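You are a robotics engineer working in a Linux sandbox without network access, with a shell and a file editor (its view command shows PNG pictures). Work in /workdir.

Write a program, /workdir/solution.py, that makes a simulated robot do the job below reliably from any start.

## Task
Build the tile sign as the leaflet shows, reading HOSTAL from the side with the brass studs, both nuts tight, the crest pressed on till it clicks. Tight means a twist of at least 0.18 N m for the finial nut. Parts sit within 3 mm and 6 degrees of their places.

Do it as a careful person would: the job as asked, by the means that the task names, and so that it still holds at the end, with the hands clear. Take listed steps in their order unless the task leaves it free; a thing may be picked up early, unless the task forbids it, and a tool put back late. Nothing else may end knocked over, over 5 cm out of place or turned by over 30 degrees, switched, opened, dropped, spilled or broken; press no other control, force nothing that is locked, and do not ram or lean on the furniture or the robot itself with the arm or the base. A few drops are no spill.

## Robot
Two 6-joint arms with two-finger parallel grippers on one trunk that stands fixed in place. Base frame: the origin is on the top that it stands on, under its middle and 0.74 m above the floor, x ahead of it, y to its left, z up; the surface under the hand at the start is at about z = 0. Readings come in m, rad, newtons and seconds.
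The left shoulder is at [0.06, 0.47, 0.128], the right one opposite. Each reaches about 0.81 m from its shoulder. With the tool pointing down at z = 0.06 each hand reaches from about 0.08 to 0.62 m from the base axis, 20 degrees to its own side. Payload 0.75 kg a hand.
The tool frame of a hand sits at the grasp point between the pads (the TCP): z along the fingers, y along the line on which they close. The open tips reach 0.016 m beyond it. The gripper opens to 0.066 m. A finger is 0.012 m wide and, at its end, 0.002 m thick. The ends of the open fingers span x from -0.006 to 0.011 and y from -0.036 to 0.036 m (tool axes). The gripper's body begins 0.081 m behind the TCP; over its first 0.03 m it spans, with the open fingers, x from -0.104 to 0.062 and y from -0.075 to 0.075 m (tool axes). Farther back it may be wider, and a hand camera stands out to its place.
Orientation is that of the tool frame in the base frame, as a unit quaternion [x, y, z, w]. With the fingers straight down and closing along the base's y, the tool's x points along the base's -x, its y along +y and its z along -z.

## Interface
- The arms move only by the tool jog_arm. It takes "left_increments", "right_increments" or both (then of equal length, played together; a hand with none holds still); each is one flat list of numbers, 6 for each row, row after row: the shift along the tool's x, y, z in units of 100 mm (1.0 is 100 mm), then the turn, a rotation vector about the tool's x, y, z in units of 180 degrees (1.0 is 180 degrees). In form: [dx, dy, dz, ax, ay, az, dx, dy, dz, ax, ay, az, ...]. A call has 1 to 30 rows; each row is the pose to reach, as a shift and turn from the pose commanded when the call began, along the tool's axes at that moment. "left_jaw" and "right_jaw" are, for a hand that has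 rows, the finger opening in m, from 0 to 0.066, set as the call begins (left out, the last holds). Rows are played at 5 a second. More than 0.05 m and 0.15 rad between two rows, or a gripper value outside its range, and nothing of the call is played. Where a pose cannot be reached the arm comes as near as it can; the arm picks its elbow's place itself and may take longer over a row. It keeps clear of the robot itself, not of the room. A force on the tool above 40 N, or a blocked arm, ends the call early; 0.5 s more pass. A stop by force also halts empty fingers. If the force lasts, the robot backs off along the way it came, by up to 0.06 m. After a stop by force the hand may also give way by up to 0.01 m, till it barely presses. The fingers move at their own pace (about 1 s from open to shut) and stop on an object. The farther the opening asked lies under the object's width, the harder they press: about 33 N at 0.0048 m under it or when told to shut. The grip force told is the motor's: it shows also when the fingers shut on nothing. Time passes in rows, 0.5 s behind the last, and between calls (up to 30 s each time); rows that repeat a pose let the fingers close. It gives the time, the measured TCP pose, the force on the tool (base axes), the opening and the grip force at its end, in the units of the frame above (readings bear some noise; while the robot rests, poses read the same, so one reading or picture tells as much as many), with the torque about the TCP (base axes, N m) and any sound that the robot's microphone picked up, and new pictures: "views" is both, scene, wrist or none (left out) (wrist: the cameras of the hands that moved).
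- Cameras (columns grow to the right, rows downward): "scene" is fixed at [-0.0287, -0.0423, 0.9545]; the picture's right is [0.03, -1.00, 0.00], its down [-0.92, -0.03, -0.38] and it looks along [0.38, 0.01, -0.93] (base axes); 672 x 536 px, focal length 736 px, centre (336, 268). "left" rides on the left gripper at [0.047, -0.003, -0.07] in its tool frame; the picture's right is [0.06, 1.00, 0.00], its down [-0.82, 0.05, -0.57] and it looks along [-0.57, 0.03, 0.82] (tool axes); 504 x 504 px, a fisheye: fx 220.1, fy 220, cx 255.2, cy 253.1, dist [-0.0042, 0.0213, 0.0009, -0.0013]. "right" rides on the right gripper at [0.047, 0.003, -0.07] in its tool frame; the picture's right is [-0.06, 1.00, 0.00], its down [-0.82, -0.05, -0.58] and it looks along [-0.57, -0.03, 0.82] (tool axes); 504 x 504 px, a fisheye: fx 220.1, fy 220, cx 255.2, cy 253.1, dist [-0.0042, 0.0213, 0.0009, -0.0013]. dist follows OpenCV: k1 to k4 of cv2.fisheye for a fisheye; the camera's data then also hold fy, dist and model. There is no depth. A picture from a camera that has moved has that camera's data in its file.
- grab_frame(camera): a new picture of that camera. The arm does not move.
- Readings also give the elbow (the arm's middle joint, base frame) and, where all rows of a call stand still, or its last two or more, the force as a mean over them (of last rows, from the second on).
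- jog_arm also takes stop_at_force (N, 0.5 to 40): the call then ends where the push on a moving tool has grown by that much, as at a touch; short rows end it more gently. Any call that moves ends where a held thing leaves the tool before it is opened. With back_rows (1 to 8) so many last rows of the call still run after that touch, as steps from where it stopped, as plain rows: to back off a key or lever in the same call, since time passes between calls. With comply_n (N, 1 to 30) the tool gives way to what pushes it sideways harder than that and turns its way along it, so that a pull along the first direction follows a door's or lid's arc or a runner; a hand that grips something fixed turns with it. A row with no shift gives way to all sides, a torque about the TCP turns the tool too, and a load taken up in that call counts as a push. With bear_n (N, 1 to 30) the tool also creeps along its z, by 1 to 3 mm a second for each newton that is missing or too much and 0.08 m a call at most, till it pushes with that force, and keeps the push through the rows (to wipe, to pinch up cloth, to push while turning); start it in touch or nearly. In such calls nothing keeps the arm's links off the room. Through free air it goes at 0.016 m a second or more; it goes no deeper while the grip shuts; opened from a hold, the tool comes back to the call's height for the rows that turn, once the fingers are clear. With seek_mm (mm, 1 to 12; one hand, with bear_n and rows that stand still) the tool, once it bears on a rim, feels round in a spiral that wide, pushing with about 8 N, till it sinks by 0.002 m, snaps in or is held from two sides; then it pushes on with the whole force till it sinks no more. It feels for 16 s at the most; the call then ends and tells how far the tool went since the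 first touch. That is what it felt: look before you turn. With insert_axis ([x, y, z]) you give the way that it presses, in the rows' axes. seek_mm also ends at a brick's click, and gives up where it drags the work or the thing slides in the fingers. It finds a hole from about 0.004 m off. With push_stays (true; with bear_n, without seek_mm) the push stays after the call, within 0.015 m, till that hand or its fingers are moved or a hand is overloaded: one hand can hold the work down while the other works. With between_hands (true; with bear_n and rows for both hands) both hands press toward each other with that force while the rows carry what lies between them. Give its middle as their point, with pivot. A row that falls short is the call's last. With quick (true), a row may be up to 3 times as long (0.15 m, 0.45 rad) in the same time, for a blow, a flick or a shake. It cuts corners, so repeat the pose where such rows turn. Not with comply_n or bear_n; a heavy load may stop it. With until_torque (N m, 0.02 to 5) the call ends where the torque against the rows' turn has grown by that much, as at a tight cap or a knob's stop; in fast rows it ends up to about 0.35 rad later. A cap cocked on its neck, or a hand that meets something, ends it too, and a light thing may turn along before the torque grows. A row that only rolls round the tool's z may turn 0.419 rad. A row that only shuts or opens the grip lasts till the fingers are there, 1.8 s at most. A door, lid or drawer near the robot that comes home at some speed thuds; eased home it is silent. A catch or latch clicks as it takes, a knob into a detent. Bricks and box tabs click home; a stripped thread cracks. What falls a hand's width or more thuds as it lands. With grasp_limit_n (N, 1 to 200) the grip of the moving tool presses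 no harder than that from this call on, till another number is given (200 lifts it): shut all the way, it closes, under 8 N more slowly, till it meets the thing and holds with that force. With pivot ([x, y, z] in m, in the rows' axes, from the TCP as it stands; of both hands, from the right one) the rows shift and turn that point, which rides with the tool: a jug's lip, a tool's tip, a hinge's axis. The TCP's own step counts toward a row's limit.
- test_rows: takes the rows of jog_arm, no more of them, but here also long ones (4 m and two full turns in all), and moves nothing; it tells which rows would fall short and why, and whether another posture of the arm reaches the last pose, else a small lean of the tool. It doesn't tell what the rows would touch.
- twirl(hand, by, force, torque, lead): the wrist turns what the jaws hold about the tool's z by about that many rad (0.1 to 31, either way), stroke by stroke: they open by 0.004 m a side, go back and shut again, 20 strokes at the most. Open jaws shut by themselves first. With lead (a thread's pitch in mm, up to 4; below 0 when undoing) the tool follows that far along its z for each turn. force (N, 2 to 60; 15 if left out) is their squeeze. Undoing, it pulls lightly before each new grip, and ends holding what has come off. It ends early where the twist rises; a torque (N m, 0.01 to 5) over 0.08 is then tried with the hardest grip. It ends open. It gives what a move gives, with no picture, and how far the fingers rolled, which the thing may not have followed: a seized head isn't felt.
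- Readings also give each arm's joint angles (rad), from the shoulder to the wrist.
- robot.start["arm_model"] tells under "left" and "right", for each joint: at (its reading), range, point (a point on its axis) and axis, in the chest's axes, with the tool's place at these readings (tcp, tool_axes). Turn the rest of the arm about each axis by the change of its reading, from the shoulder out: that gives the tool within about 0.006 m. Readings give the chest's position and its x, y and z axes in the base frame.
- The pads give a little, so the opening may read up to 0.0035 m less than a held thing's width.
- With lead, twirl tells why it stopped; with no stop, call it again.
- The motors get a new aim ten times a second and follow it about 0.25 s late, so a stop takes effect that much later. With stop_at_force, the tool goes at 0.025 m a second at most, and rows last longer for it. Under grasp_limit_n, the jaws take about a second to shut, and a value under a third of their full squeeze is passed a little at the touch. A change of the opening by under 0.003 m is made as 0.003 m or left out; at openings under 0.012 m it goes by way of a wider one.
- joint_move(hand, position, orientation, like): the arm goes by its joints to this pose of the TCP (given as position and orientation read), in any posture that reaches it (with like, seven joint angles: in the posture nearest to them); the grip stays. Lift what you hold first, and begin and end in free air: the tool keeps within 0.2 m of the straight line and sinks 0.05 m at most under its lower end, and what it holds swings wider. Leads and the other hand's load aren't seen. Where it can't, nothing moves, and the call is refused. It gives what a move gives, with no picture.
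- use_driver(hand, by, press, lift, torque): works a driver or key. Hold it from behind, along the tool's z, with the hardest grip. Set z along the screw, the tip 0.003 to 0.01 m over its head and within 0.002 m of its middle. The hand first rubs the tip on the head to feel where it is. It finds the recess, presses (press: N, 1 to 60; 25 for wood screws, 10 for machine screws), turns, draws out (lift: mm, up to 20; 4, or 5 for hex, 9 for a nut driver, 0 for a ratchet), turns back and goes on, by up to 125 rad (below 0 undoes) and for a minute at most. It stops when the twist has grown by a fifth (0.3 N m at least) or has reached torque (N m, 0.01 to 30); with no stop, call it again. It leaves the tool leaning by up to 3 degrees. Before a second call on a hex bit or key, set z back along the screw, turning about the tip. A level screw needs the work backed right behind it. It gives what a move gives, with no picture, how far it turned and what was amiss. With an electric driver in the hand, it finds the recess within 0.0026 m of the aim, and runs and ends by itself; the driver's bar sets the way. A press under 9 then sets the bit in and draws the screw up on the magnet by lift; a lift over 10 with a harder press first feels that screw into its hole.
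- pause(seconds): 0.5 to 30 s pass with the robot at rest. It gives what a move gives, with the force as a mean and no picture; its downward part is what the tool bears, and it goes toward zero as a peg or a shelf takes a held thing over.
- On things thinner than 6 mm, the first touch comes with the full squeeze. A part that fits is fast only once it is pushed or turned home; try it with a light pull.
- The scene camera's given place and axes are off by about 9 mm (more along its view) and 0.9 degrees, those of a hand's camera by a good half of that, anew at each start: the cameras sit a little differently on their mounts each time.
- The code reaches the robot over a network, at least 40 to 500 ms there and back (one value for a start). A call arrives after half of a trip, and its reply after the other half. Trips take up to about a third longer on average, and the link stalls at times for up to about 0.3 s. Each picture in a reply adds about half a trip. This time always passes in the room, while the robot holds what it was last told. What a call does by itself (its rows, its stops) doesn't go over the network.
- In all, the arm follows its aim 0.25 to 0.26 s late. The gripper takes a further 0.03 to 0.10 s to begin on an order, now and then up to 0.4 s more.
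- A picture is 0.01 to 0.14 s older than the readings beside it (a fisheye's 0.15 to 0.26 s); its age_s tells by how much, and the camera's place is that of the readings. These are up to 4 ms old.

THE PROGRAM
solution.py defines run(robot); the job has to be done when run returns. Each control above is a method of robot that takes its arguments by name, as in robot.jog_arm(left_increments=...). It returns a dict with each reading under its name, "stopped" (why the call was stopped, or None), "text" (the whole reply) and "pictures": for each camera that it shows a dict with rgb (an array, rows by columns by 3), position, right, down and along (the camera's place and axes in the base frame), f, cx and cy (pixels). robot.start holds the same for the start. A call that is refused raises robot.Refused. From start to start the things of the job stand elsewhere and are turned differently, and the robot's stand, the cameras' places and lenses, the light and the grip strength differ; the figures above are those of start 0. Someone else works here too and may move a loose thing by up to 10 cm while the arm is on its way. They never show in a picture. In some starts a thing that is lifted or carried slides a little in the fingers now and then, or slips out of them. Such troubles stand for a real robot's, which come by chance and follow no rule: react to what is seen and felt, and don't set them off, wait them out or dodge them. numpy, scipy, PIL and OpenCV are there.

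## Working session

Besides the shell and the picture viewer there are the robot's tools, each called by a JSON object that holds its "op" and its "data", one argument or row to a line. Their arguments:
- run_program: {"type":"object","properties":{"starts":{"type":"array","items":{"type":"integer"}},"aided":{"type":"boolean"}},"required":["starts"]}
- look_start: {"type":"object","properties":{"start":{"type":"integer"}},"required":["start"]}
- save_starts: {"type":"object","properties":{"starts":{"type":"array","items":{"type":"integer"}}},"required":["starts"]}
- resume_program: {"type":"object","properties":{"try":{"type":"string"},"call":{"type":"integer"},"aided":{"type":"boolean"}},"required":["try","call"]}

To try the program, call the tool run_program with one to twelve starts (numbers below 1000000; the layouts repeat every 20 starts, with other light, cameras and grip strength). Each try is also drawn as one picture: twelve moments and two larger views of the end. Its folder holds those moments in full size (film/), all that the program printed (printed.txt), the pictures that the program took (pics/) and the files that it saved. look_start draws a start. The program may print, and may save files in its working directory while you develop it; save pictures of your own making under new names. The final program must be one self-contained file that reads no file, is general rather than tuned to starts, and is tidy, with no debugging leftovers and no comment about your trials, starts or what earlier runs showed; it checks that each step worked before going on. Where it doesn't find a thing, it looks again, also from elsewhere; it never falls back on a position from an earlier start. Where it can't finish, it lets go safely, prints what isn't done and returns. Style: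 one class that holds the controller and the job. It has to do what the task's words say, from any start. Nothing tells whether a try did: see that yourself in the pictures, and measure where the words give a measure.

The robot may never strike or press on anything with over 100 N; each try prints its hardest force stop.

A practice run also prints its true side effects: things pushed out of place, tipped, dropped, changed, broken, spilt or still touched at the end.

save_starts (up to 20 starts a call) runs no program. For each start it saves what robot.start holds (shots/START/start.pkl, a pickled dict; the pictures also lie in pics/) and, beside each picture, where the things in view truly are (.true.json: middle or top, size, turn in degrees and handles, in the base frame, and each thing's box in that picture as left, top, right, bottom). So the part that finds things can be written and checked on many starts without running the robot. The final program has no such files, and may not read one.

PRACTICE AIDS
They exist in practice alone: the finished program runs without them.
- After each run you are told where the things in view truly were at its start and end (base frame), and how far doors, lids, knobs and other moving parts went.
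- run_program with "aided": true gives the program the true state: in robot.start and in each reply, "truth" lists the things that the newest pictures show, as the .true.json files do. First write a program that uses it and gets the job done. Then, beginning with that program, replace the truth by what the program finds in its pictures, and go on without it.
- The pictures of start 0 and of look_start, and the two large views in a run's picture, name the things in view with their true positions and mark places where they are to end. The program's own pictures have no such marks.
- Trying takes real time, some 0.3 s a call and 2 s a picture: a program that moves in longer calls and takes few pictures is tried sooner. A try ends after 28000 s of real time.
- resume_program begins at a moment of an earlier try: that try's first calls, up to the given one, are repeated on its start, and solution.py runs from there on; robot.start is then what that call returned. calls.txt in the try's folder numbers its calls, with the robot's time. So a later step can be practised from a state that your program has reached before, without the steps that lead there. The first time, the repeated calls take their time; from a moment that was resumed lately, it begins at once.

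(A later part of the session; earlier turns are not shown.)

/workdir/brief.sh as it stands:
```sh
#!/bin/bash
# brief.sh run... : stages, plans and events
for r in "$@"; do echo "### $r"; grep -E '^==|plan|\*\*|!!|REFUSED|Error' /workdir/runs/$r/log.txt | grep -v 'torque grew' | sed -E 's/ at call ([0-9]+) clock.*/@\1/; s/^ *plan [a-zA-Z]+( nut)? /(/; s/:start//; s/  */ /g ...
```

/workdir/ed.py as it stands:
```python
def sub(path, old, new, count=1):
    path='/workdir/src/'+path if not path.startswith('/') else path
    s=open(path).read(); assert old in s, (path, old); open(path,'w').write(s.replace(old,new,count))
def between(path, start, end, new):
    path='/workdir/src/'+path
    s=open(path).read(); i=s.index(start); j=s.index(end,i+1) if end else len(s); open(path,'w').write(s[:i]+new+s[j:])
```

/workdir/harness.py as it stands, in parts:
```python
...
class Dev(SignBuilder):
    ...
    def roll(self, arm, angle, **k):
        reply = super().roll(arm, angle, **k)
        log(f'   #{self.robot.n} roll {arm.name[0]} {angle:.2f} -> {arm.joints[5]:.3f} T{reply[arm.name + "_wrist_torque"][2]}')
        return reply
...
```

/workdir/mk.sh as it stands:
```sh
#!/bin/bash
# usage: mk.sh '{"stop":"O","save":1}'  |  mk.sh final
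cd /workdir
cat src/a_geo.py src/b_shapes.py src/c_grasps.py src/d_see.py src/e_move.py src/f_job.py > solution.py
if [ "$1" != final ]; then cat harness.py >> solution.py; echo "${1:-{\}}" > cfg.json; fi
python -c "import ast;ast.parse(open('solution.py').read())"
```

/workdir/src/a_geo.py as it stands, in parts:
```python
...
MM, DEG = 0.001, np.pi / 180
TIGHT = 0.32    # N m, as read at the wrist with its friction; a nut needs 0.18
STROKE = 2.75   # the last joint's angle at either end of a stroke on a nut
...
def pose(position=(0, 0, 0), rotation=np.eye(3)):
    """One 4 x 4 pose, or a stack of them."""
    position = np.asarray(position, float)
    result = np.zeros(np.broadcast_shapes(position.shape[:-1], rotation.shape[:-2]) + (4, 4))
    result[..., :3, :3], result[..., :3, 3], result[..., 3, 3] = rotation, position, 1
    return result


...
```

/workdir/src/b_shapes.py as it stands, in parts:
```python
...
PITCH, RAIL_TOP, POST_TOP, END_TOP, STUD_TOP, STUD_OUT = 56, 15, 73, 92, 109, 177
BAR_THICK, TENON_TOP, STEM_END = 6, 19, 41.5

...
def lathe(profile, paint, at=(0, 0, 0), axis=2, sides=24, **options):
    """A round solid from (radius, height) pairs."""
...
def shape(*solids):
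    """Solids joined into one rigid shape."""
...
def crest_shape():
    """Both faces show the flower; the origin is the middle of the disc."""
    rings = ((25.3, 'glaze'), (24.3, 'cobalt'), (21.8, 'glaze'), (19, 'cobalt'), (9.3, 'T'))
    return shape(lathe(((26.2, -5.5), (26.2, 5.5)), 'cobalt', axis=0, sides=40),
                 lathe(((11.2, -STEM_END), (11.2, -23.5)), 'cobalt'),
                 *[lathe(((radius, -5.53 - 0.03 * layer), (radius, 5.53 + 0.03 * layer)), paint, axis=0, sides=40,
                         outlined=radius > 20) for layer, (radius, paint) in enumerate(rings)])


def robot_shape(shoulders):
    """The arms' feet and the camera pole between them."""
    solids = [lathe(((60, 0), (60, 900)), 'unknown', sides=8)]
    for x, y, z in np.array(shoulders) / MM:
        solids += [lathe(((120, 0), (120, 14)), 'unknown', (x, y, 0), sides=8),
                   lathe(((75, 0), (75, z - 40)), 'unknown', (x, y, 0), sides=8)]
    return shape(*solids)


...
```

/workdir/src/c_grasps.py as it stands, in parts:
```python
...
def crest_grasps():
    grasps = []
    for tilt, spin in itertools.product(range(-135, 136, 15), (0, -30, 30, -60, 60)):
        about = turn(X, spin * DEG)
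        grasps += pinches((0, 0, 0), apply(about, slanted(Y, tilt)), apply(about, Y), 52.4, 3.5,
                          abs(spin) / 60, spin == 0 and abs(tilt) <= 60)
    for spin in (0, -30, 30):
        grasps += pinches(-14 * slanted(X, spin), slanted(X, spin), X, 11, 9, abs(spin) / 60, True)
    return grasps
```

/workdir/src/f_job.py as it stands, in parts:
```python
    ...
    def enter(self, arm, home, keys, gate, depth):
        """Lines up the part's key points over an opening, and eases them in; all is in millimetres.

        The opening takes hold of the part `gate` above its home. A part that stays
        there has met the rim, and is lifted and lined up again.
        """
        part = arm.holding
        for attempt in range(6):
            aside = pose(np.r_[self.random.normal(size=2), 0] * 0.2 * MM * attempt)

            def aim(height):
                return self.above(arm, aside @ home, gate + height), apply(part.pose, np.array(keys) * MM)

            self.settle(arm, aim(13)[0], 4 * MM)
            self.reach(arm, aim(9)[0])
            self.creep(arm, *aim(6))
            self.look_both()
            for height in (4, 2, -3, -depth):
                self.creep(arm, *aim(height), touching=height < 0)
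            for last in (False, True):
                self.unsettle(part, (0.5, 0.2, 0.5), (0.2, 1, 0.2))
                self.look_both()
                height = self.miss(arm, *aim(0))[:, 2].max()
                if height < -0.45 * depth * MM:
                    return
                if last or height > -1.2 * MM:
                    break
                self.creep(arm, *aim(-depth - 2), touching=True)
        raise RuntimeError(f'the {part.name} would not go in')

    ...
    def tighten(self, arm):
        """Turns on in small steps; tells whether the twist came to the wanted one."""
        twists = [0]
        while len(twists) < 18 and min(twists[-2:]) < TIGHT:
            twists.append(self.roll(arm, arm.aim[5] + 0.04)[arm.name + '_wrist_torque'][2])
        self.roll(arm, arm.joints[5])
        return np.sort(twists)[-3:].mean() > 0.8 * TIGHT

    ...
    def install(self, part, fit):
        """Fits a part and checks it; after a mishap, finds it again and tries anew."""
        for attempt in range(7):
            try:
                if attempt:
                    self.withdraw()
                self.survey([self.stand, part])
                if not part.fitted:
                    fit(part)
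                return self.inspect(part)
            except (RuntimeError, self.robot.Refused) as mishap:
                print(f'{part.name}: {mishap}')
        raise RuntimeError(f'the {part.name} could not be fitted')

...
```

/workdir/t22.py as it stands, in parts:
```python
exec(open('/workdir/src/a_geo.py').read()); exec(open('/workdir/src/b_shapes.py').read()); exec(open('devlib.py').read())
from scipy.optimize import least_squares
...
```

```bash
cd /workdir; python - <<'E'
from ed import *
between('b_shapes.py','    rings = ((25.3','\n\ndef robot_shape','''    rim = ((25.3, -6.45), (27, -3.3), (27.6, 0), (27, 3.3), (25.3, 6.45))
    rings = ((24.5, 'cobalt'), (21.6, 'glaze'), (19, 'cobalt'), (9.3, 'T'))
    return shape(lathe(rim, 'cobalt', axis=0, sides=32, faces=[(X, 'glaze'), (-X, 'glaze')]),
                 lathe(((11.5, -STEM_END), (11.5, -23.5)), 'cobalt'),
                 *[lathe(((radius, -6.48 - 0.03 * layer), (radius, 6.48 + 0.03 * layer)), paint, axis=0, sides=40,
                         outlined=radius > 20) for layer, (radius, paint) in enumerate(rings)])
''')
sub('b_shapes.py','6, 19, 41.5','6, 19, 41.8')
sub('c_grasps.py','52.4, 3.5','55, 3.5')
sub('c_grasps.py','X, 11, 9,','X, 13, 9,')
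sub('f_job.py','''        for attempt in range(6):
            aside = pose(np.r_[self.random.normal(size=2), 0] * 0.2 * MM * attempt)''','''        for attempt in range(7):
            aside = pose(np.r_[self.random.normal(size=2), 0] * 0.22 * MM * attempt)''')
E
grep -n "roll " runs/022_start0/log.txt | sed 's/  */ /g' | tr '\n' ';' | cut -c1-3500
```

```text
422: #349 roll l 2.75 -> 2.738 T0.01;424: #351 roll l -2.75 -> -2.742 T-0.05;428: #355 roll l 2.75 -> 2.731 T0.05;430: #357 roll l -2.75 -> -2.741 T-0.03;434: #361 roll l 2.75 -> 2.738 T0.02;436: #363 roll l -2.75 -> -2.739 T-0.06;440: #367 roll l 2.75 -> 2.739 T0.06;442: #369 roll l -2.75 -> -2.736 T-0.03;446: #373 roll l 2.75 -> 2.734 T0.0;448: #375 roll l -2.75 -> -2.743 T0.01;452: #379 roll l 2.75 -> 2.736 T0.07;454: #381 roll l -2.75 -> -2.739 T-0.02;458: #385 roll l 2.75 -> 2.737 T0.06;460: #387 roll l -2.75 -> -2.737 T-0.03;465: #391 roll l 2.75 -> -0.026 T-0.13;467: #393 roll l -2.75 -> -2.751 T-0.03;471: #397 roll l -2.71 -> -2.738 T0.28;472: #398 roll l -2.67 -> -2.699 T0.27;473: #399 roll l -2.63 -> -2.667 T0.29;474: #400 roll l -2.59 -> -2.622 T0.31;475: #401 roll l -2.55 -> -2.582 T0.32;476: #402 roll l -2.51 -> -2.538 T0.32;477: #403 roll l -2.54 -> -2.537 T-0.12;520: #435 roll r 2.75 -> 2.739 T0.05;522: #437 roll r -2.75 -> -2.738 T-0.03;526: #441 roll r 2.75 -> 2.739 T0.04;528: #443 roll r -2.75 -> -2.741 T-0.04;532: #447 roll r 2.75 -> 2.742 T0.09;534: #449 roll r -2.75 -> -2.736 T-0.04;538: #453 roll r 2.75 -> 2.738 T0.06;540: #455 roll r -2.75 -> -2.736 T-0.05;544: #459 roll r 2.75 -> 2.734 T0.09;546: #461 roll r -2.75 -> -2.741 T-0.03;550: #465 roll r 2.75 -> 2.739 T0.07;552: #467 roll r -2.75 -> -2.735 T-0.01;556: #471 roll r 2.75 -> 2.737 T0.08;558: #473 roll r -2.75 -> -2.733 T-0.03;563: #477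 roll r 2.75 -> -0.250 T-0.18;565: #479 roll r -2.75 -> -2.747 T-0.1;569: #483 roll r -2.72 -> -2.744 T0.2;570: #484 roll r -2.68 -> -2.705 T0.27;571: #485 roll r -2.64 -> -2.667 T0.32;572: #486 roll r -2.60 -> -2.625 T0.33;573: #487 roll r -2.63 -> -2.625 T-0.13;
```

```bash
cd /workdir; cat p_nut3.py; for r in 017 018 019 020 021; do echo == $r; grep -E "roll|jaws|tw" runs/${r}_start0/log.txt | tail -42 | sed 's/  */ /g; s/#[0-9]* //' | tr '\n' ';' | cut -c1-1500; echo; done; echo; grep -E "roll|jaws" runs/022_start6/log.txt | sed 's/  */ /g; s/#[0-9]* //' | grep -A12 'roll . 2.75 -> [^2]' | tr '\n' ';'
```

```text
nut = b.nuts[1]; arm = b.arms[1]
def rep(tag, r): log(f'   #{b.robot.n}', tag, 'q6 %.3f aim %.3f' % (arm.joints[5], arm.aim[5]), 'T', np.array(r['right_wrist_torque']) * 1000, 'F', np.array(r['right_wrist_force']), 'open %.1f' % (arm.opening / MM), r['right_grip_force'], r['stopped'], 'clock', r['clock'], 'tool', difference(inverse(b.frame(b.stand)) @ b.frame(arm), pose())[:3] / MM)
def roll(to, pace=0.4, **opt):
    n = int(abs(to - arm.aim[5]) / pace) + 1
    rows = np.tile(arm.aim, (n, 1)); rows[:, 5] = np.linspace(arm.aim[5], to, n + 1)[1:]
    steps = np.zeros((n, 6)); steps[:, 5] = (rows[:, 5] - arm.aim[5]) / np.pi
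    r = b.take_readings(b.robot.jog_arm(right_increments=steps.ravel().tolist(), **opt))
    arm.aim = rows[-1]
    if r['stopped']: b.lose_aim(arm)
    rep(f'roll {to:.2f}', r)
    return r
def jaws(w, **opt):
    r = b.jog(arm, np.array([arm.aim] * 2), right_jaw=w, **opt); rep('jaws', r)
jaws(0, grasp_limit_n=200)
for k in range(25):
    r = roll(arm.aim[5] + 0.03, 0.02)
b.look_both()
== 017
 jaws r 44.0 -> 43.6 0.1N; jaws r 0.0 -> 24.4 33.5N; twirl {'stopped': 'the grip shut on nothing', 'fingers rolled': 15.01, 'strokes': 6} | fingers rolled: 15.01 / strokes: 6 / stopped: the grip shut on nothing;fingers rolled: 15.01;== twirled at call 324 clock 637.3 real 72;

== 018
 roll 2.80 q6 2.790 aim 2.800 T [-180. 0. 70.] F [-0.3 -0.6 4.6] open 24.2 32.7 None clock 566.7 tool [ -1.2 -176.9 121.1] tilt [0.7 0.1]; jaws q6 2.795 aim 2.800 T [20. 0. 10.] F [-0.2 1.4 0.1] open 36.1 0.1 None clock 568.5 tool [ -1.2 -175.7 120.7] tilt [0.8 0.4]; roll -2.80 q6 -2.784 aim -2.800 T [ 50. -30. 0.] F [-0.6 -0.3 0.9] open 36.1 0.0 None clock 572.1 tool [ -2.6 -176.8 118.9] tilt [0.7 0. ]; jaws q6 -2.800 aim -2.800 T [-50. -60. -20.] F [ 0.4 -2.2 2.5] open 25.1 9.9 None clock 575.7 tool [ -0.2 -177. 118.9] tilt [ 0.5 -0. ]; roll 2.80 q6 2.788 aim 2.800 T [-30. -70. 30.] F [0.7 0.2 0.7] open 24.9 10.1 None clock 579.8 tool [ 0.2 -177.4 118.4] tilt [ 0.7 -0.2]; jaws q6 2.794 aim 2.800 T [ 0. -10. 20.] F [ 0.2 -0.6 0. ] open 35.9 0.1 None clock 581.2 tool [ -0.4 -176.9 118.2] tilt [ 0.5 -0. ]; roll -2.80 q6 -2.785 aim -2.800 T [-10. 10. -40.] F [-0.2 -0.3 0. ] open 35.9 0.1 None clock 585.0 tool [ -0.1 -176.7 118.1] tilt [ 0.6 -0. ]; jaws q6 -2.795 aim -2.800 T [-10. 50. -70.] F [-0.3 -0.8 3. ] open 25.1 9.7 None clock 588.4 tool [ -0.9 -177.9 118.1] tilt [ 0.2 -0.3]; roll 2.80 q6 2.782 aim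 2.800 T [-60. -50. 80.] F [ 0. 0.4 -0.4] open 24.4 10.0 None clock 592.8 tool [ 0.1 -177.6 117.7] tilt [ 0.4 -0.2]; jaws q6 2.794 aim 2.800 T [-20. -30. 0.] F [0.8 0.7 0.4] open 35.4 0.1 None clock 594.2 tool [ -0.7 -176.9 117.8] tilt [ 0.3 -0.1]; roll -2.80 q6 -2.783 aim -2.800 T [ 30. -30. -20.] F [-1.2 -1.9 -0.2] open 35.4 0.0 None clock 597.9 tool [ -1.5 -177.8 117.5] tilt 

== 019
 jaws q6 -1.485 aim -1.475 T [-110. 180. -50.] F [0.4 0.5 2.3] open 24.4 30.8 None clock 658.9 tool [ -1.2 -175.8 115.7]; roll -1.45 q6 -1.468 aim -1.445 T [-190. 310. 210.] F [1.7 1. 1.6] open 24.4 31.6 None clock 660.1 tool [ -1.2 -175.7 115.7]; roll -1.42 q6 -1.439 aim -1.415 T [-130. 330. 230.] F [1.2 0.7 1.7] open 24.4 31.5 None clock 661.3 tool [ -1.1 -175.7 115.7]; roll -1.39 q6 -1.418 aim -1.385 T [ 20. -40. 230.] F [ 1.7 1.6 -0.3] open 24.4 31.6 None clock 662.6 tool [ -1.1 -175.7 115.7]; roll -1.36 q6 -1.381 aim -1.355 T [-140. 280. 310.] F [1.8 0. 0.1] open 24.4 31.5 None clock 663.8 tool [ -1.1 -175.8 115.7]; roll -1.33 q6 -1.358 aim -1.325 T [-120. 130. 300.] F [1.7 0.6 0.9] open 24.4 31.6 None clock 665.0 tool [ -1. -175.7 115.7]; roll -1.30 q6 -1.325 aim -1.295 T [-140. 190. 340.] F [1.7 0.3 0.7] open 24.4 31.4 None clock 666.3 tool [ -1. -175.7 115.7]; roll -1.27 q6 -1.295 aim -1.265 T [-80. 150. 370.] F [ 2.4 0.9 -0.1] open 24.4 31.8 None clock 667.5 tool [ -1. -175.6 115.7]; roll -1.24 q6 -1.267 aim -1.235 T [ 20. -60. 410.] F [ 1.3 -0.4 -0.2] open 24.4 31.6 None clock 668.8 tool [ -0.9 -175.6 115.7]; roll -1.21 q6 -1.236 aim -1.205 T [ 0. -80. 350.] F [ 1.4 0.7 -0.5] open 24.4 31.2 None clock 670.0 tool [ -0.9 -175.6 115.7]; roll -1.18 q6 -1.211 aim -1.175 T [ -50. -120. 380.] F [ 2.3 1.3 -0.3] open 24.4 31.2 None clock 671.2 tool [ -0.9 -175.5 115.7]; roll -1.15 q6 -1.180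 aim -1.145 T [-50. -50. 520.] F [ 2.8 1.4 -0.7] open 24.4 31.6 None clock 672.5 tool 

== 020
 jaws r 57.8 -> 57.9 0.1N; jaws l 70.4 -> 65.6 0.0N; jaws l 0.0 -> 53.2 32.6N; jaws l 71.2 -> 65.6 0.0N; jaws l 70.4 -> 66.0 0.1N; jaws l 0.0 -> 53.7 32.5N;

== 021


 roll r 2.75 -> 0.094 T-0.15; jaws r 38.0 -> 38.3 0.0N; roll r -2.75 -> -2.751 T-0.03; jaws r 0.0 -> 24.9 32.4N; roll r -2.71 -> -2.734 T0.16; roll r -2.67 -> -2.696 T0.19; roll r -2.63 -> -2.655 T0.24; roll r -2.59 -> -2.618 T0.27; roll r -2.55 -> -2.576 T0.29; roll r -2.51 -> -2.538 T0.32; roll r -2.47 -> -2.498 T0.39; roll r -2.50 -> -2.503 T-0.26; jaws r 42.9 -> 42.9 0.2N;--; roll l 2.75 -> -0.018 T-0.16; jaws l 38.0 -> 38.6 0.0N; roll l -2.75 -> -2.762 T-0.06; jaws l 0.0 -> 25.2 32.5N; roll l -2.72 -> -2.759 T0.21; roll l -2.68 -> -2.718 T0.22; roll l -2.64 -> -2.680 T0.28; roll l -2.60 -> -2.640 T0.26; roll l -2.56 -> -2.603 T0.31; roll l -2.52 -> -2.557 T0.37; roll l -2.48 -> -2.525 T0.39; roll l -2.53 -> -2.525 T-0.27; jaws l 43.2 -> 43.2 0.1N;
```

```bash
cd /workdir; python - <<'E'
from ed import *
sub('f_job.py','''        self.roll(arm, arm.joints[5])
        return np.sort(twists)[-3:].mean() > 0.8 * TIGHT''','''        return np.sort(twists)[-3:].mean() > 0.75 * TIGHT''')
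sub('a_geo.py','TIGHT = 0.32','TIGHT = 0.36')
E
./mk.sh '{"save":1}'
```

```text
(no output)
```

{"op": "run_program", "data": {
  "starts": [24,27,31,33,35,38]
}}

```text
start 24: the program ran to its end; ended at 1092 s after 613 calls; force stops 0; side effects: none; picture: runs/025_start24/film.png
truly, at the start (base frame, m): sign stand middle [0.363, -0.129, 0.067], turned -91.0 degrees; blue letter tile middle [0.371, 0.211, 0.05], turned -91.0 degrees; yellow letter tile middle [0.407, -0.385, 0.05], turned -91.0 degrees; green letter tile middle [0.355, -0.469, 0.05], turned -91.0 degrees; orange letter tile middle [0.319, 0.127, 0.05], turned -91.0 degrees; red letter tile middle [0.419, 0.124, 0.05], turned -91.0 degrees; purple letter tile middle [0.307, -0.383, 0.05], turned -91.0 degrees; top bar middle [0.253, -0.127, 0.032], turned -91.0 degrees; finial nut middle [0.369, 0.328, 0.011], turned 111.0 degrees; finial nut middle [0.257, -0.434, 0.027], turned -104.0 degrees; flower crest middle [0.461, -0.345, 0.022], turned -27.0 degrees; beige work board middle [0.358, -0.129, 0.013], turned -91.0 degrees; tile sign leaflet middle [0.647, -0.077, 0.133], turned -91.0 degrees
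truly, at the end (base frame, m): sign stand middle [0.363, -0.128, 0.067], turned -92.0 degrees; blue letter tile middle [0.367, 0.012, 0.066], turned -92.0 degrees; yellow letter tile middle [0.365, -0.044, 0.066], turned -91.0 degrees; green letter tile middle [0.363, -0.1, 0.066], turned -92.0 degrees; orange letter tile middle [0.363, -0.155, 0.066], turned -92.0 degrees; red letter tile middle [0.361, -0.211, 0.066], turned -91.0 degrees; purple letter tile middle [0.359, -0.267, 0.066], turned -91.0 degrees; top bar middle [0.364, -0.127, 0.114], turned -91.0 degrees; finial nut middle [0.368, 0.049, 0.125], turned -118.0 degrees; finial nut middle [0.358, -0.304, 0.125], turned -117.0 degrees; flower crest middle [0.364, -0.127, 0.145], turned 88.0 degrees; beige work board middle [0.358, -0.129, 0.013], turned -91.0 degrees
first nut: the first nut is not where it was seen
first nut: the first nut is not where it was seen
The sign is built.
calls 613 looks 160 real 711

start 27: the program ran to its end; ended at 1110 s after 569 calls; force stops 0; side effects: none; picture: runs/025_start27/film.png
truly, at the start (base frame, m): sign stand middle [0.363, -0.035, 0.067], turned -91.0 degrees; blue letter tile middle [0.367, 0.305, 0.05], turned -91.0 degrees; yellow letter tile middle [0.41, -0.291, 0.05], turned -91.0 degrees; green letter tile middle [0.359, -0.375, 0.05], turned -91.0 degrees; orange letter tile middle [0.316, 0.22, 0.05], turned -91.0 degrees; red letter tile middle [0.416, 0.219, 0.05], turned -91.0 degrees; purple letter tile middle [0.31, -0.29, 0.05], turned -91.0 degrees; top bar middle [0.253, -0.034, 0.032], turned -91.0 degrees; finial nut middle [0.227, 0.237, 0.027], turned -49.0 degrees; finial nut middle [0.478, 0.052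, 0.027], turned 67.0 degrees; flower crest middle [0.507, -0.29, 0.021], turned 101.0 degrees; beige work board middle [0.358, -0.035, 0.013], turned -91.0 degrees; tile sign leaflet middle [0.64, 0.0, 0.133], turned -90.0 degrees
truly, at the end (base frame, m): sign stand middle [0.362, -0.04, 0.067], turned -90.0 degrees; blue letter tile middle [0.363, 0.099, 0.066], turned -91.0 degrees; yellow letter tile middle [0.363, 0.044, 0.066], turned -90.0 degrees; green letter tile middle [0.363, -0.012, 0.066], turned -90.0 degrees; orange letter tile middle [0.361, -0.069, 0.066], turned -90.0 degrees; red letter tile middle [0.362, -0.124, 0.066], turned -91.0 degrees; purple letter tile middle [0.361, -0.18, 0.066], turned -90.0 degrees; top bar middle [0.363, -0.041, 0.114], turned -91.0 degrees; finial nut middle [0.227, 0.236, 0.027], turned -49.0 degrees; finial nut middle [0.478, 0.051, 0.027], turned 67.0 degrees; flower crest middle [0.509, -0.292, 0.02], turned 101.0 degrees; beige work board middle [0.358, -0.037, 0.013], turned -91.0 degrees
A: the A is not where it was seen
A: the A is not where it was seen
L: the L is not where it was seen
bar: the bar would not go in
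first nut: no chain of grasps takes the first nut to its place
first nut: no chain of grasps takes the first nut to its place
first nut: no chain of grasps takes the first nut to its place
first nut: no chain of grasps takes the first nut to its place
first nut: no chain of grasps takes the first nut to its place
first nut: no chain of grasps takes the first nut to its place
first nut: no chain of grasps takes the first nut to its place
Stopped, as the first nut could not be fitted. Not fitted: first nut, second nut, crest.
calls 569 looks 170 real 681

start 31: the program ran to its end; ended at 1077 s after 644 calls; force stops 0; side effects: none; picture: runs/025_start31/film.png
truly, at the start (base frame, m): sign stand middle [0.417, -0.025, 0.067], turned -85.0 degrees; blue letter tile middle [0.366, 0.327, 0.05], turned -90.0 degrees; yellow letter tile middle [0.415, -0.268, 0.05], turned -90.0 degrees; green letter tile middle [0.365, -0.353, 0.05], turned -90.0 degrees; orange letter tile middle [0.316, 0.242, 0.05], turned -90.0 degrees; red letter tile middle [0.416, 0.242, 0.05], turned -90.0 degrees; purple letter tile middle [0.315, -0.268, 0.05], turned -90.0 degrees; top bar middle [0.255, -0.013, 0.032], turned -90.0 degrees; finial nut middle [0.372, 0.387, 0.027], turned 18.0 degrees; finial nut middle [0.208, -0.109, 0.027], turned -18.0 degrees; flower crest middle [0.288, -0.362, 0.022], turned 137.0 degrees; beige work board middle [0.36, -0.013, 0.013], turned -90.0 degrees; tile sign leaflet middle [0.64, 0.0, 0.133], turned -90.0 degrees
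truly, at the end (base frame, m): sign stand middle [0.417, -0.025, 0.067], turned -85.0 degrees; blue letter tile middle [0.429, -0.165, 0.066], turned 96.0 degrees; yellow letter tile middle [0.425, -0.108, 0.066], turned 94.0 degrees; green letter tile middle [0.419, -0.053, 0.066], turned 95.0 degrees; orange letter tile middle [0.414, 0.003, 0.066], turned 95.0 degrees; red letter tile middle [0.41, 0.058, 0.066], turned 96.0 degrees; purple letter tile middle [0.405, 0.114, 0.066], turned 95.0 degrees; top bar middle [0.417, -0.025, 0.113], turned -85.0 degrees; finial nut middle [0.401, 0.151, 0.125], turned -36.0 degrees; finial nut middle [0.433, -0.202, 0.125], turned -37.0 degrees; flower crest middle [0.417, -0.025, 0.145], turned 96.0 degrees
H: the H is not where it was seen
The sign is built.
calls 644 looks 168 real 724

start 33: the program ran to its end; ended at 1080 s after 594 calls; force stops 0; side effects: none; picture: runs/025_start33/film.png
truly, at the start (base frame, m): sign stand middle [0.364, 0.029, 0.067], turned -90.0 degrees; blue letter tile middle [0.361, 0.369, 0.05], turned -90.0 degrees; yellow letter tile middle [0.415, -0.225, 0.05], turned -90.0 degrees; green letter tile middle [0.366, -0.311, 0.05], turned -90.0 degrees; orange letter tile middle [0.312, 0.284, 0.05], turned -90.0 degrees; red letter tile middle [0.412, 0.285, 0.05], turned -90.0 degrees; purple letter tile middle [0.315, -0.226, 0.05], turned -90.0 degrees; top bar middle [0.254, 0.029, 0.032], turned -90.0 degrees; finial nut middle [0.407, 0.446, 0.027], turned -156.0 degrees; finial nut middle [0.167, 0.017, 0.011], turned 72.0 degrees; flower crest middle [0.487, -0.099, 0.022], turned -167.0 degrees; beige work board middle [0.359, 0.029, 0.013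], turned -90.0 degrees; tile sign leaflet middle [0.64, 0.05, 0.133], turned -90.0 degrees
truly, at the end (base frame, m): sign stand middle [0.364, 0.029, 0.067], turned -90.0 degrees; blue letter tile middle [0.363, 0.17, 0.066], turned -90.0 degrees; yellow letter tile middle [0.364, 0.113, 0.066], turned -89.0 degrees; green letter tile middle [0.364, 0.057, 0.066], turned -89.0 degrees; orange letter tile middle [0.364, 0.001, 0.066], turned -90.0 degrees; red letter tile middle [0.364, -0.055, 0.066], turned -90.0 degrees; purple letter tile middle [0.365, -0.111, 0.066], turned -90.0 degrees; top bar middle [0.363, 0.029, 0.114], turned -90.0 degrees; finial nut middle [0.363, 0.206, 0.125], turned 164.0 degrees; finial nut middle [0.365, -0.148, 0.125], turned -76.0 degrees; flower crest middle [0.363, 0.029, 0.145], turned 90.0 degrees; beige work board middle [0.359, 0.029, 0.013], turned -90.0 degrees
The sign is built.
calls 594 looks 153 real 703

start 35: the program ran to its end; ended at 967 s after 599 calls; force stops 0; side effects: none; picture: runs/025_start35/film.png
truly, at the start (base frame, m): sign stand middle [0.375, 0.0, 0.067], turned -90.0 degrees; blue letter tile middle [0.375, 0.34, 0.05], turned -90.0 degrees; yellow letter tile middle [0.425, -0.255, 0.05], turned -90.0 degrees; green letter tile middle [0.375, -0.34, 0.05], turned -90.0 degrees; orange letter tile middle [0.325, 0.255, 0.05], turned -90.0 degrees; red letter tile middle [0.425, 0.255, 0.05], turned -90.0 degrees; purple letter tile middle [0.325, -0.255, 0.05], turned -90.0 degrees; top bar middle [0.265, 0.0, 0.032], turned -90.0 degrees; finial nut middle [0.487, 0.003, 0.027], turned -102.0 degrees; finial nut middle [0.381, -0.392, 0.027], turned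 174.0 degrees; flower crest middle [0.195, -0.059, 0.017], turned 120.0 degrees; beige work board middle [0.37, 0.0, 0.013], turned -90.0 degrees; tile sign leaflet middle [0.644, -0.018, 0.133], turned -91.0 degrees
truly, at the end (base frame, m): sign stand middle [0.375, 0.0, 0.067], turned -90.0 degrees; blue letter tile middle [0.375, 0.14, 0.066], turned -90.0 degrees; yellow letter tile middle [0.375, 0.085, 0.066], turned -90.0 degrees; green letter tile middle [0.375, 0.028, 0.066], turned -90.0 degrees; orange letter tile middle [0.375, -0.028, 0.066], turned -90.0 degrees; red letter tile middle [0.375, -0.083, 0.066], turned -90.0 degrees; purple letter tile middle [0.375, -0.14, 0.066], turned -90.0 degrees; top bar middle [0.375, 0.0, 0.114], turned -90.0 degrees; finial nut middle [0.375, 0.177, 0.125], turned -124.0 degrees; finial nut middle [0.375, -0.177, 0.125], turned 133.0 degrees; flower crest middle [0.375, 0.0, 0.145], turned 88.0 degrees
S: a pose is out of the right arm's reach
The sign is built.
calls 599 looks 158 real 674

start 38: the program ran to its end; ended at 1758 s after 1039 calls; force stops 0; side effects: none; picture: runs/025_start38/film.png
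truly, at the start (base frame, m): sign stand middle [0.346, -0.081, 0.067], turned -88.0 degrees; blue letter tile middle [0.333, 0.259, 0.05], turned -88.0 degrees; yellow letter tile middle [0.406, -0.334, 0.05], turned -88.0 degrees; green letter tile middle [0.36, -0.421, 0.05], turned -88.0 degrees; orange letter tile middle [0.286, 0.172, 0.05], turned -88.0 degrees; red letter tile middle [0.386, 0.176, 0.05], turned -88.0 degrees; purple letter tile middle [0.306, -0.338, 0.05], turned -88.0 degrees; top bar middle [0.236, -0.085, 0.032], turned -88.0 degrees; finial nut middle [0.458, 0.149, 0.027], turned 113.0 degrees; finial nut middle [0.345, -0.54, 0.011], turned 112.0 degrees; flower crest middle [0.445, 0.008, 0.022], turned 89.0 degrees; beige work board middle [0.341, -0.081, 0.013], turned -88.0 degrees; tile sign leaflet middle [0.641, -0.108, 0.133], turned -92.0 degrees
truly, at the end (base frame, m): sign stand middle [0.339, -0.076, 0.067], turned -85.0 degrees; blue letter tile middle [0.328, 0.063, 0.066], turned -85.0 degrees; yellow letter tile middle [0.332, 0.007, 0.066], turned -86.0 degrees; green letter tile middle [0.337, -0.048, 0.066], turned -85.0 degrees; orange letter tile middle [0.341, -0.104, 0.066], turned -85.0 degrees; purple letter tile middle [0.35, -0.215, 0.066], turned -85.0 degrees; top bar middle [0.339, -0.076, 0.114], turned -85.0 degrees; finial nut middle [0.324, 0.1, 0.125], turned 92.0 degrees; finial nut middle [0.345, -0.54, 0.011], turned 112.0 degrees; beige work board middle [0.341, -0.081, 0.013], turned -88.0 degrees
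A: the A is not where it was seen
A: a pose is out of the right arm's reach
A: the left arm was stopped: stopped in row 5 (left hand): the arm was blocked (hand on something outside); the commanded pose is now the measured one
A: the stand is not where it was seen
first nut: the fingers missed the first nut
first nut: the first nut was not found
first nut: the first nut was not found
first nut: the first nut was not found
first nut: the first nut was not found
first nut: the first nut was not found
first nut: the first nut was not found
Stopped, as the first nut could not be fitted. Not fitted: first nut, second nut, crest.
calls 1039 looks 373 real 1102
```

```bash
cd /workdir; ./brief.sh 025_start27 025_start38 | cut -c1-900
```

```text
### 025_start27
== survey@0 
== H@30 (l:0 l:goal:0 (l:1 l:goal:0 
== O@72 (r:29 r:goal:30 (r:30 r:goal:30 
== S@107 (r:15 r:goal:15 (r:15 r:goal:15 
== T@142 (l:30 l:goal:30 (l:29 l:goal:30 
== A@176 (l:75 l:air:64 r:air:71 r:goal:45 !! A: the A is not where it was seen (l:75 l:air:41 r:air:80 r:goal:45 !! A: the A is not where it was seen (l:75 l:air:43 r:air:81 r:goal:45 (l:76 l:air:67 r:air:61 r:goal:30 (r:63 r:goal:30 
== L@305 (r:1 r:goal:0 !! L: the L is not where it was seen (r:1 r:goal:0 (r:1 r:goal:0 
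== bar@382 (r:1 r:goal:0 (r:1 r:goal:0 !! bar: the bar would not go in (r:31 r:goal:37 
== studs@535 
== first nut@535 !! first nut: no chain of grasps takes the first nut to its place !! first nut: no chain of grasps takes the first nut to its place !! first nut: no chain of grasps takes the first nut to its place !! first nut: no chain of grasps takes the first nut to its place !! first nut: no chain of grasps takes the first nut to its place !! first nut: no chain of grasps takes the first nut to its place !! first nut: no chain of grasps takes the first nut to its place !! Stopped, as the first nut could not be fitted. Not fitted: first nut, second nut, crest. !! calls 569 looks 170 real 681 
### 025_start38
== survey@0 
== H@30 (l:1 l:goal:0 (l:0 l:goal:0 
== O@73 (r:15 r:goal:15 (r:15 r:goal:15 
== S@107 (r:0 r:goal:0 (r:1 r:goal:0 
== T@142 (l:30 l:goal:30 (l:29 l:goal:30 
== A@183 (l:75 l:air:58 r:air:48 r:goal:30 !! A: the A is not where it was seen (l:75 l:air:26 r:air:97 r:goal:45 (l:75 l:air:55 r:air:51 r:goal:30 !! A: a pose is out of the right arm's reach (l:54 l:air:73 r:air:109 r:air:52 l:air:100 l:air:50 r:air:71 r:goal:45 (r:124 r:air:38 l:air:98 l:air:56 r:air:90 r:goal:45  #264 ** jog_arm {'stopped': 'stopped in row 5 (left hand): the arm was blocked (hand on something outside); the commanded pose is now the m !! A: the left arm was stopped: stopped in row 5 (left hand): the arm was blocked (hand on something outside); the commanded pose is now the  #265 ** joint_move {'stops so far': 1}  #266 ** jog_arm {'stops so far': 1}  #267 ** jog_arm {'stops so far': 1}  #268 ** joint_move {'stops so far': 1}  #269 ** jog_arm {'stops so far': 1}  #270 ** jog_arm {'stops so far': 1} (r:37 r:air:81 l:air:104 l:air:43 r:air:82 r:goal:45  #271 ** jog_arm {'
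== L@344 (r:1 r:goal:0  #345 ** jog_arm {'stops so far': 1}  #346 ** jog_arm {'stops so far': 1}  #347 ** jog_arm {'stops so far': 1}  #348 ** jog_arm {'stops so far': 1}  #350 ** jog_arm {'stops so far': 1}  #352 ** jog_arm {'stops so far': 1}  #353 ** jog_arm {'stops so far': 1}  #354 ** jog_arm {'stops so far': 1}  #355 ** jog_arm {'stops so far': 1} (r:1 r:goal:1  #356 ** jog_arm {'stops so far': 1}  #358 ** jog_arm {'stops so far': 1}  #359 ** jog_arm {'stops so far': 1}  #361 ** jog_arm {'stops so far': 1}  #362 ** jog_arm {'stops so far': 1}  #363 ** jog_arm {'stops so far': 1}  #366 ** jog_arm {'stops so far': 1}  #367 ** jog_arm {'stops so far': 1}  #368 ** jog_arm {'stops so far': 1}  #369 ** jog_arm {'stops so far': 1}  #372 ** jog_arm {'stops so far': 1}  #373 ** jog_arm {'stops so far': 1}  #374 ** jog_arm {'stops so far': 1}  #377 ** jog_arm {'stops so far': 1}  #378 ** jog
== bar@388 (r:1 r:goal:0  #389 ** jog_arm {'stops so far': 1}  #390 ** jog_arm {'stops so far': 1}  #391 ** jog_arm {'stops so far': 1}  #393 ** jog_arm {'stops so far': 1}  #395 ** jog_arm {'stops so far': 1}  #396 ** jog_arm {'stops so far': 1}  #397 ** jog_arm {'stops so far': 1}  #398 ** jog_arm {'stops so far': 1} (r:1 r:goal:1  #399 ** jog_arm {'stops so far': 1}  #401 ** jog_arm {'stops so far': 1}  #402 ** jog_arm {'stops so far': 1}  #404 ** jog_arm {'stops so far': 1}  #405 ** jog_arm {'stops so far': 1}  #406 ** jog_arm {'stops so far': 1}  #409 ** jog_arm {'stops so far': 1}  #410 ** jog_arm {'stops so far': 1}  #411 ** jog_arm {'stops so far': 1}  #412 ** jog_arm {'stops so far': 1}  #415 ** jog_arm {'stops so far': 1}  #416 ** jog_arm {'stops so far': 1}  #417 ** jog_arm {'stops so far': 1} 
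== studs@418 
== first nut@418 (l:2 l:goal:0  #419 ** jog_arm {'stops so far': 1}  #420 ** jog_arm {'stops so far': 1}  #421 ** jog_arm {'stops so far': 1}  #423 ** jog_arm {'stops so far': 1}  #425 ** jog_arm {'stops so far': 1}  #426 ** jog_arm {'stops so far': 1}  #427 ** jog_arm {'stops so far': 1}  #428 ** jog_arm {'stops so far': 1}  #429 ** jog_arm {'stops so far': 1}  #430 ** jog_arm {'stops so far': 1}  #431 ** jog_arm {'stops so far': 1} (l:2 l:goal:0  #432 ** jog_arm {'stops so far': 1}  #434 ** jog_arm {'stops so far': 1}  #435 ** jog_arm {'stops so far': 1}  #437 ** jog_arm {'stops so far': 1}  #438 ** jog_arm {'stops so far': 1}  #439 ** jog_arm {'stops so far': 1}  #442 ** jog_arm {'stops so far': 1}  #443 ** jog_arm {'stops so far': 1}  #444 ** jog_arm {'stops so far': 1}  #445 ** jog_arm {'stops so far': 1}  #448 ** jog_arm {'stops so far': 1}  #449 ** jog_arm {'stops so far': 1}  #45
```

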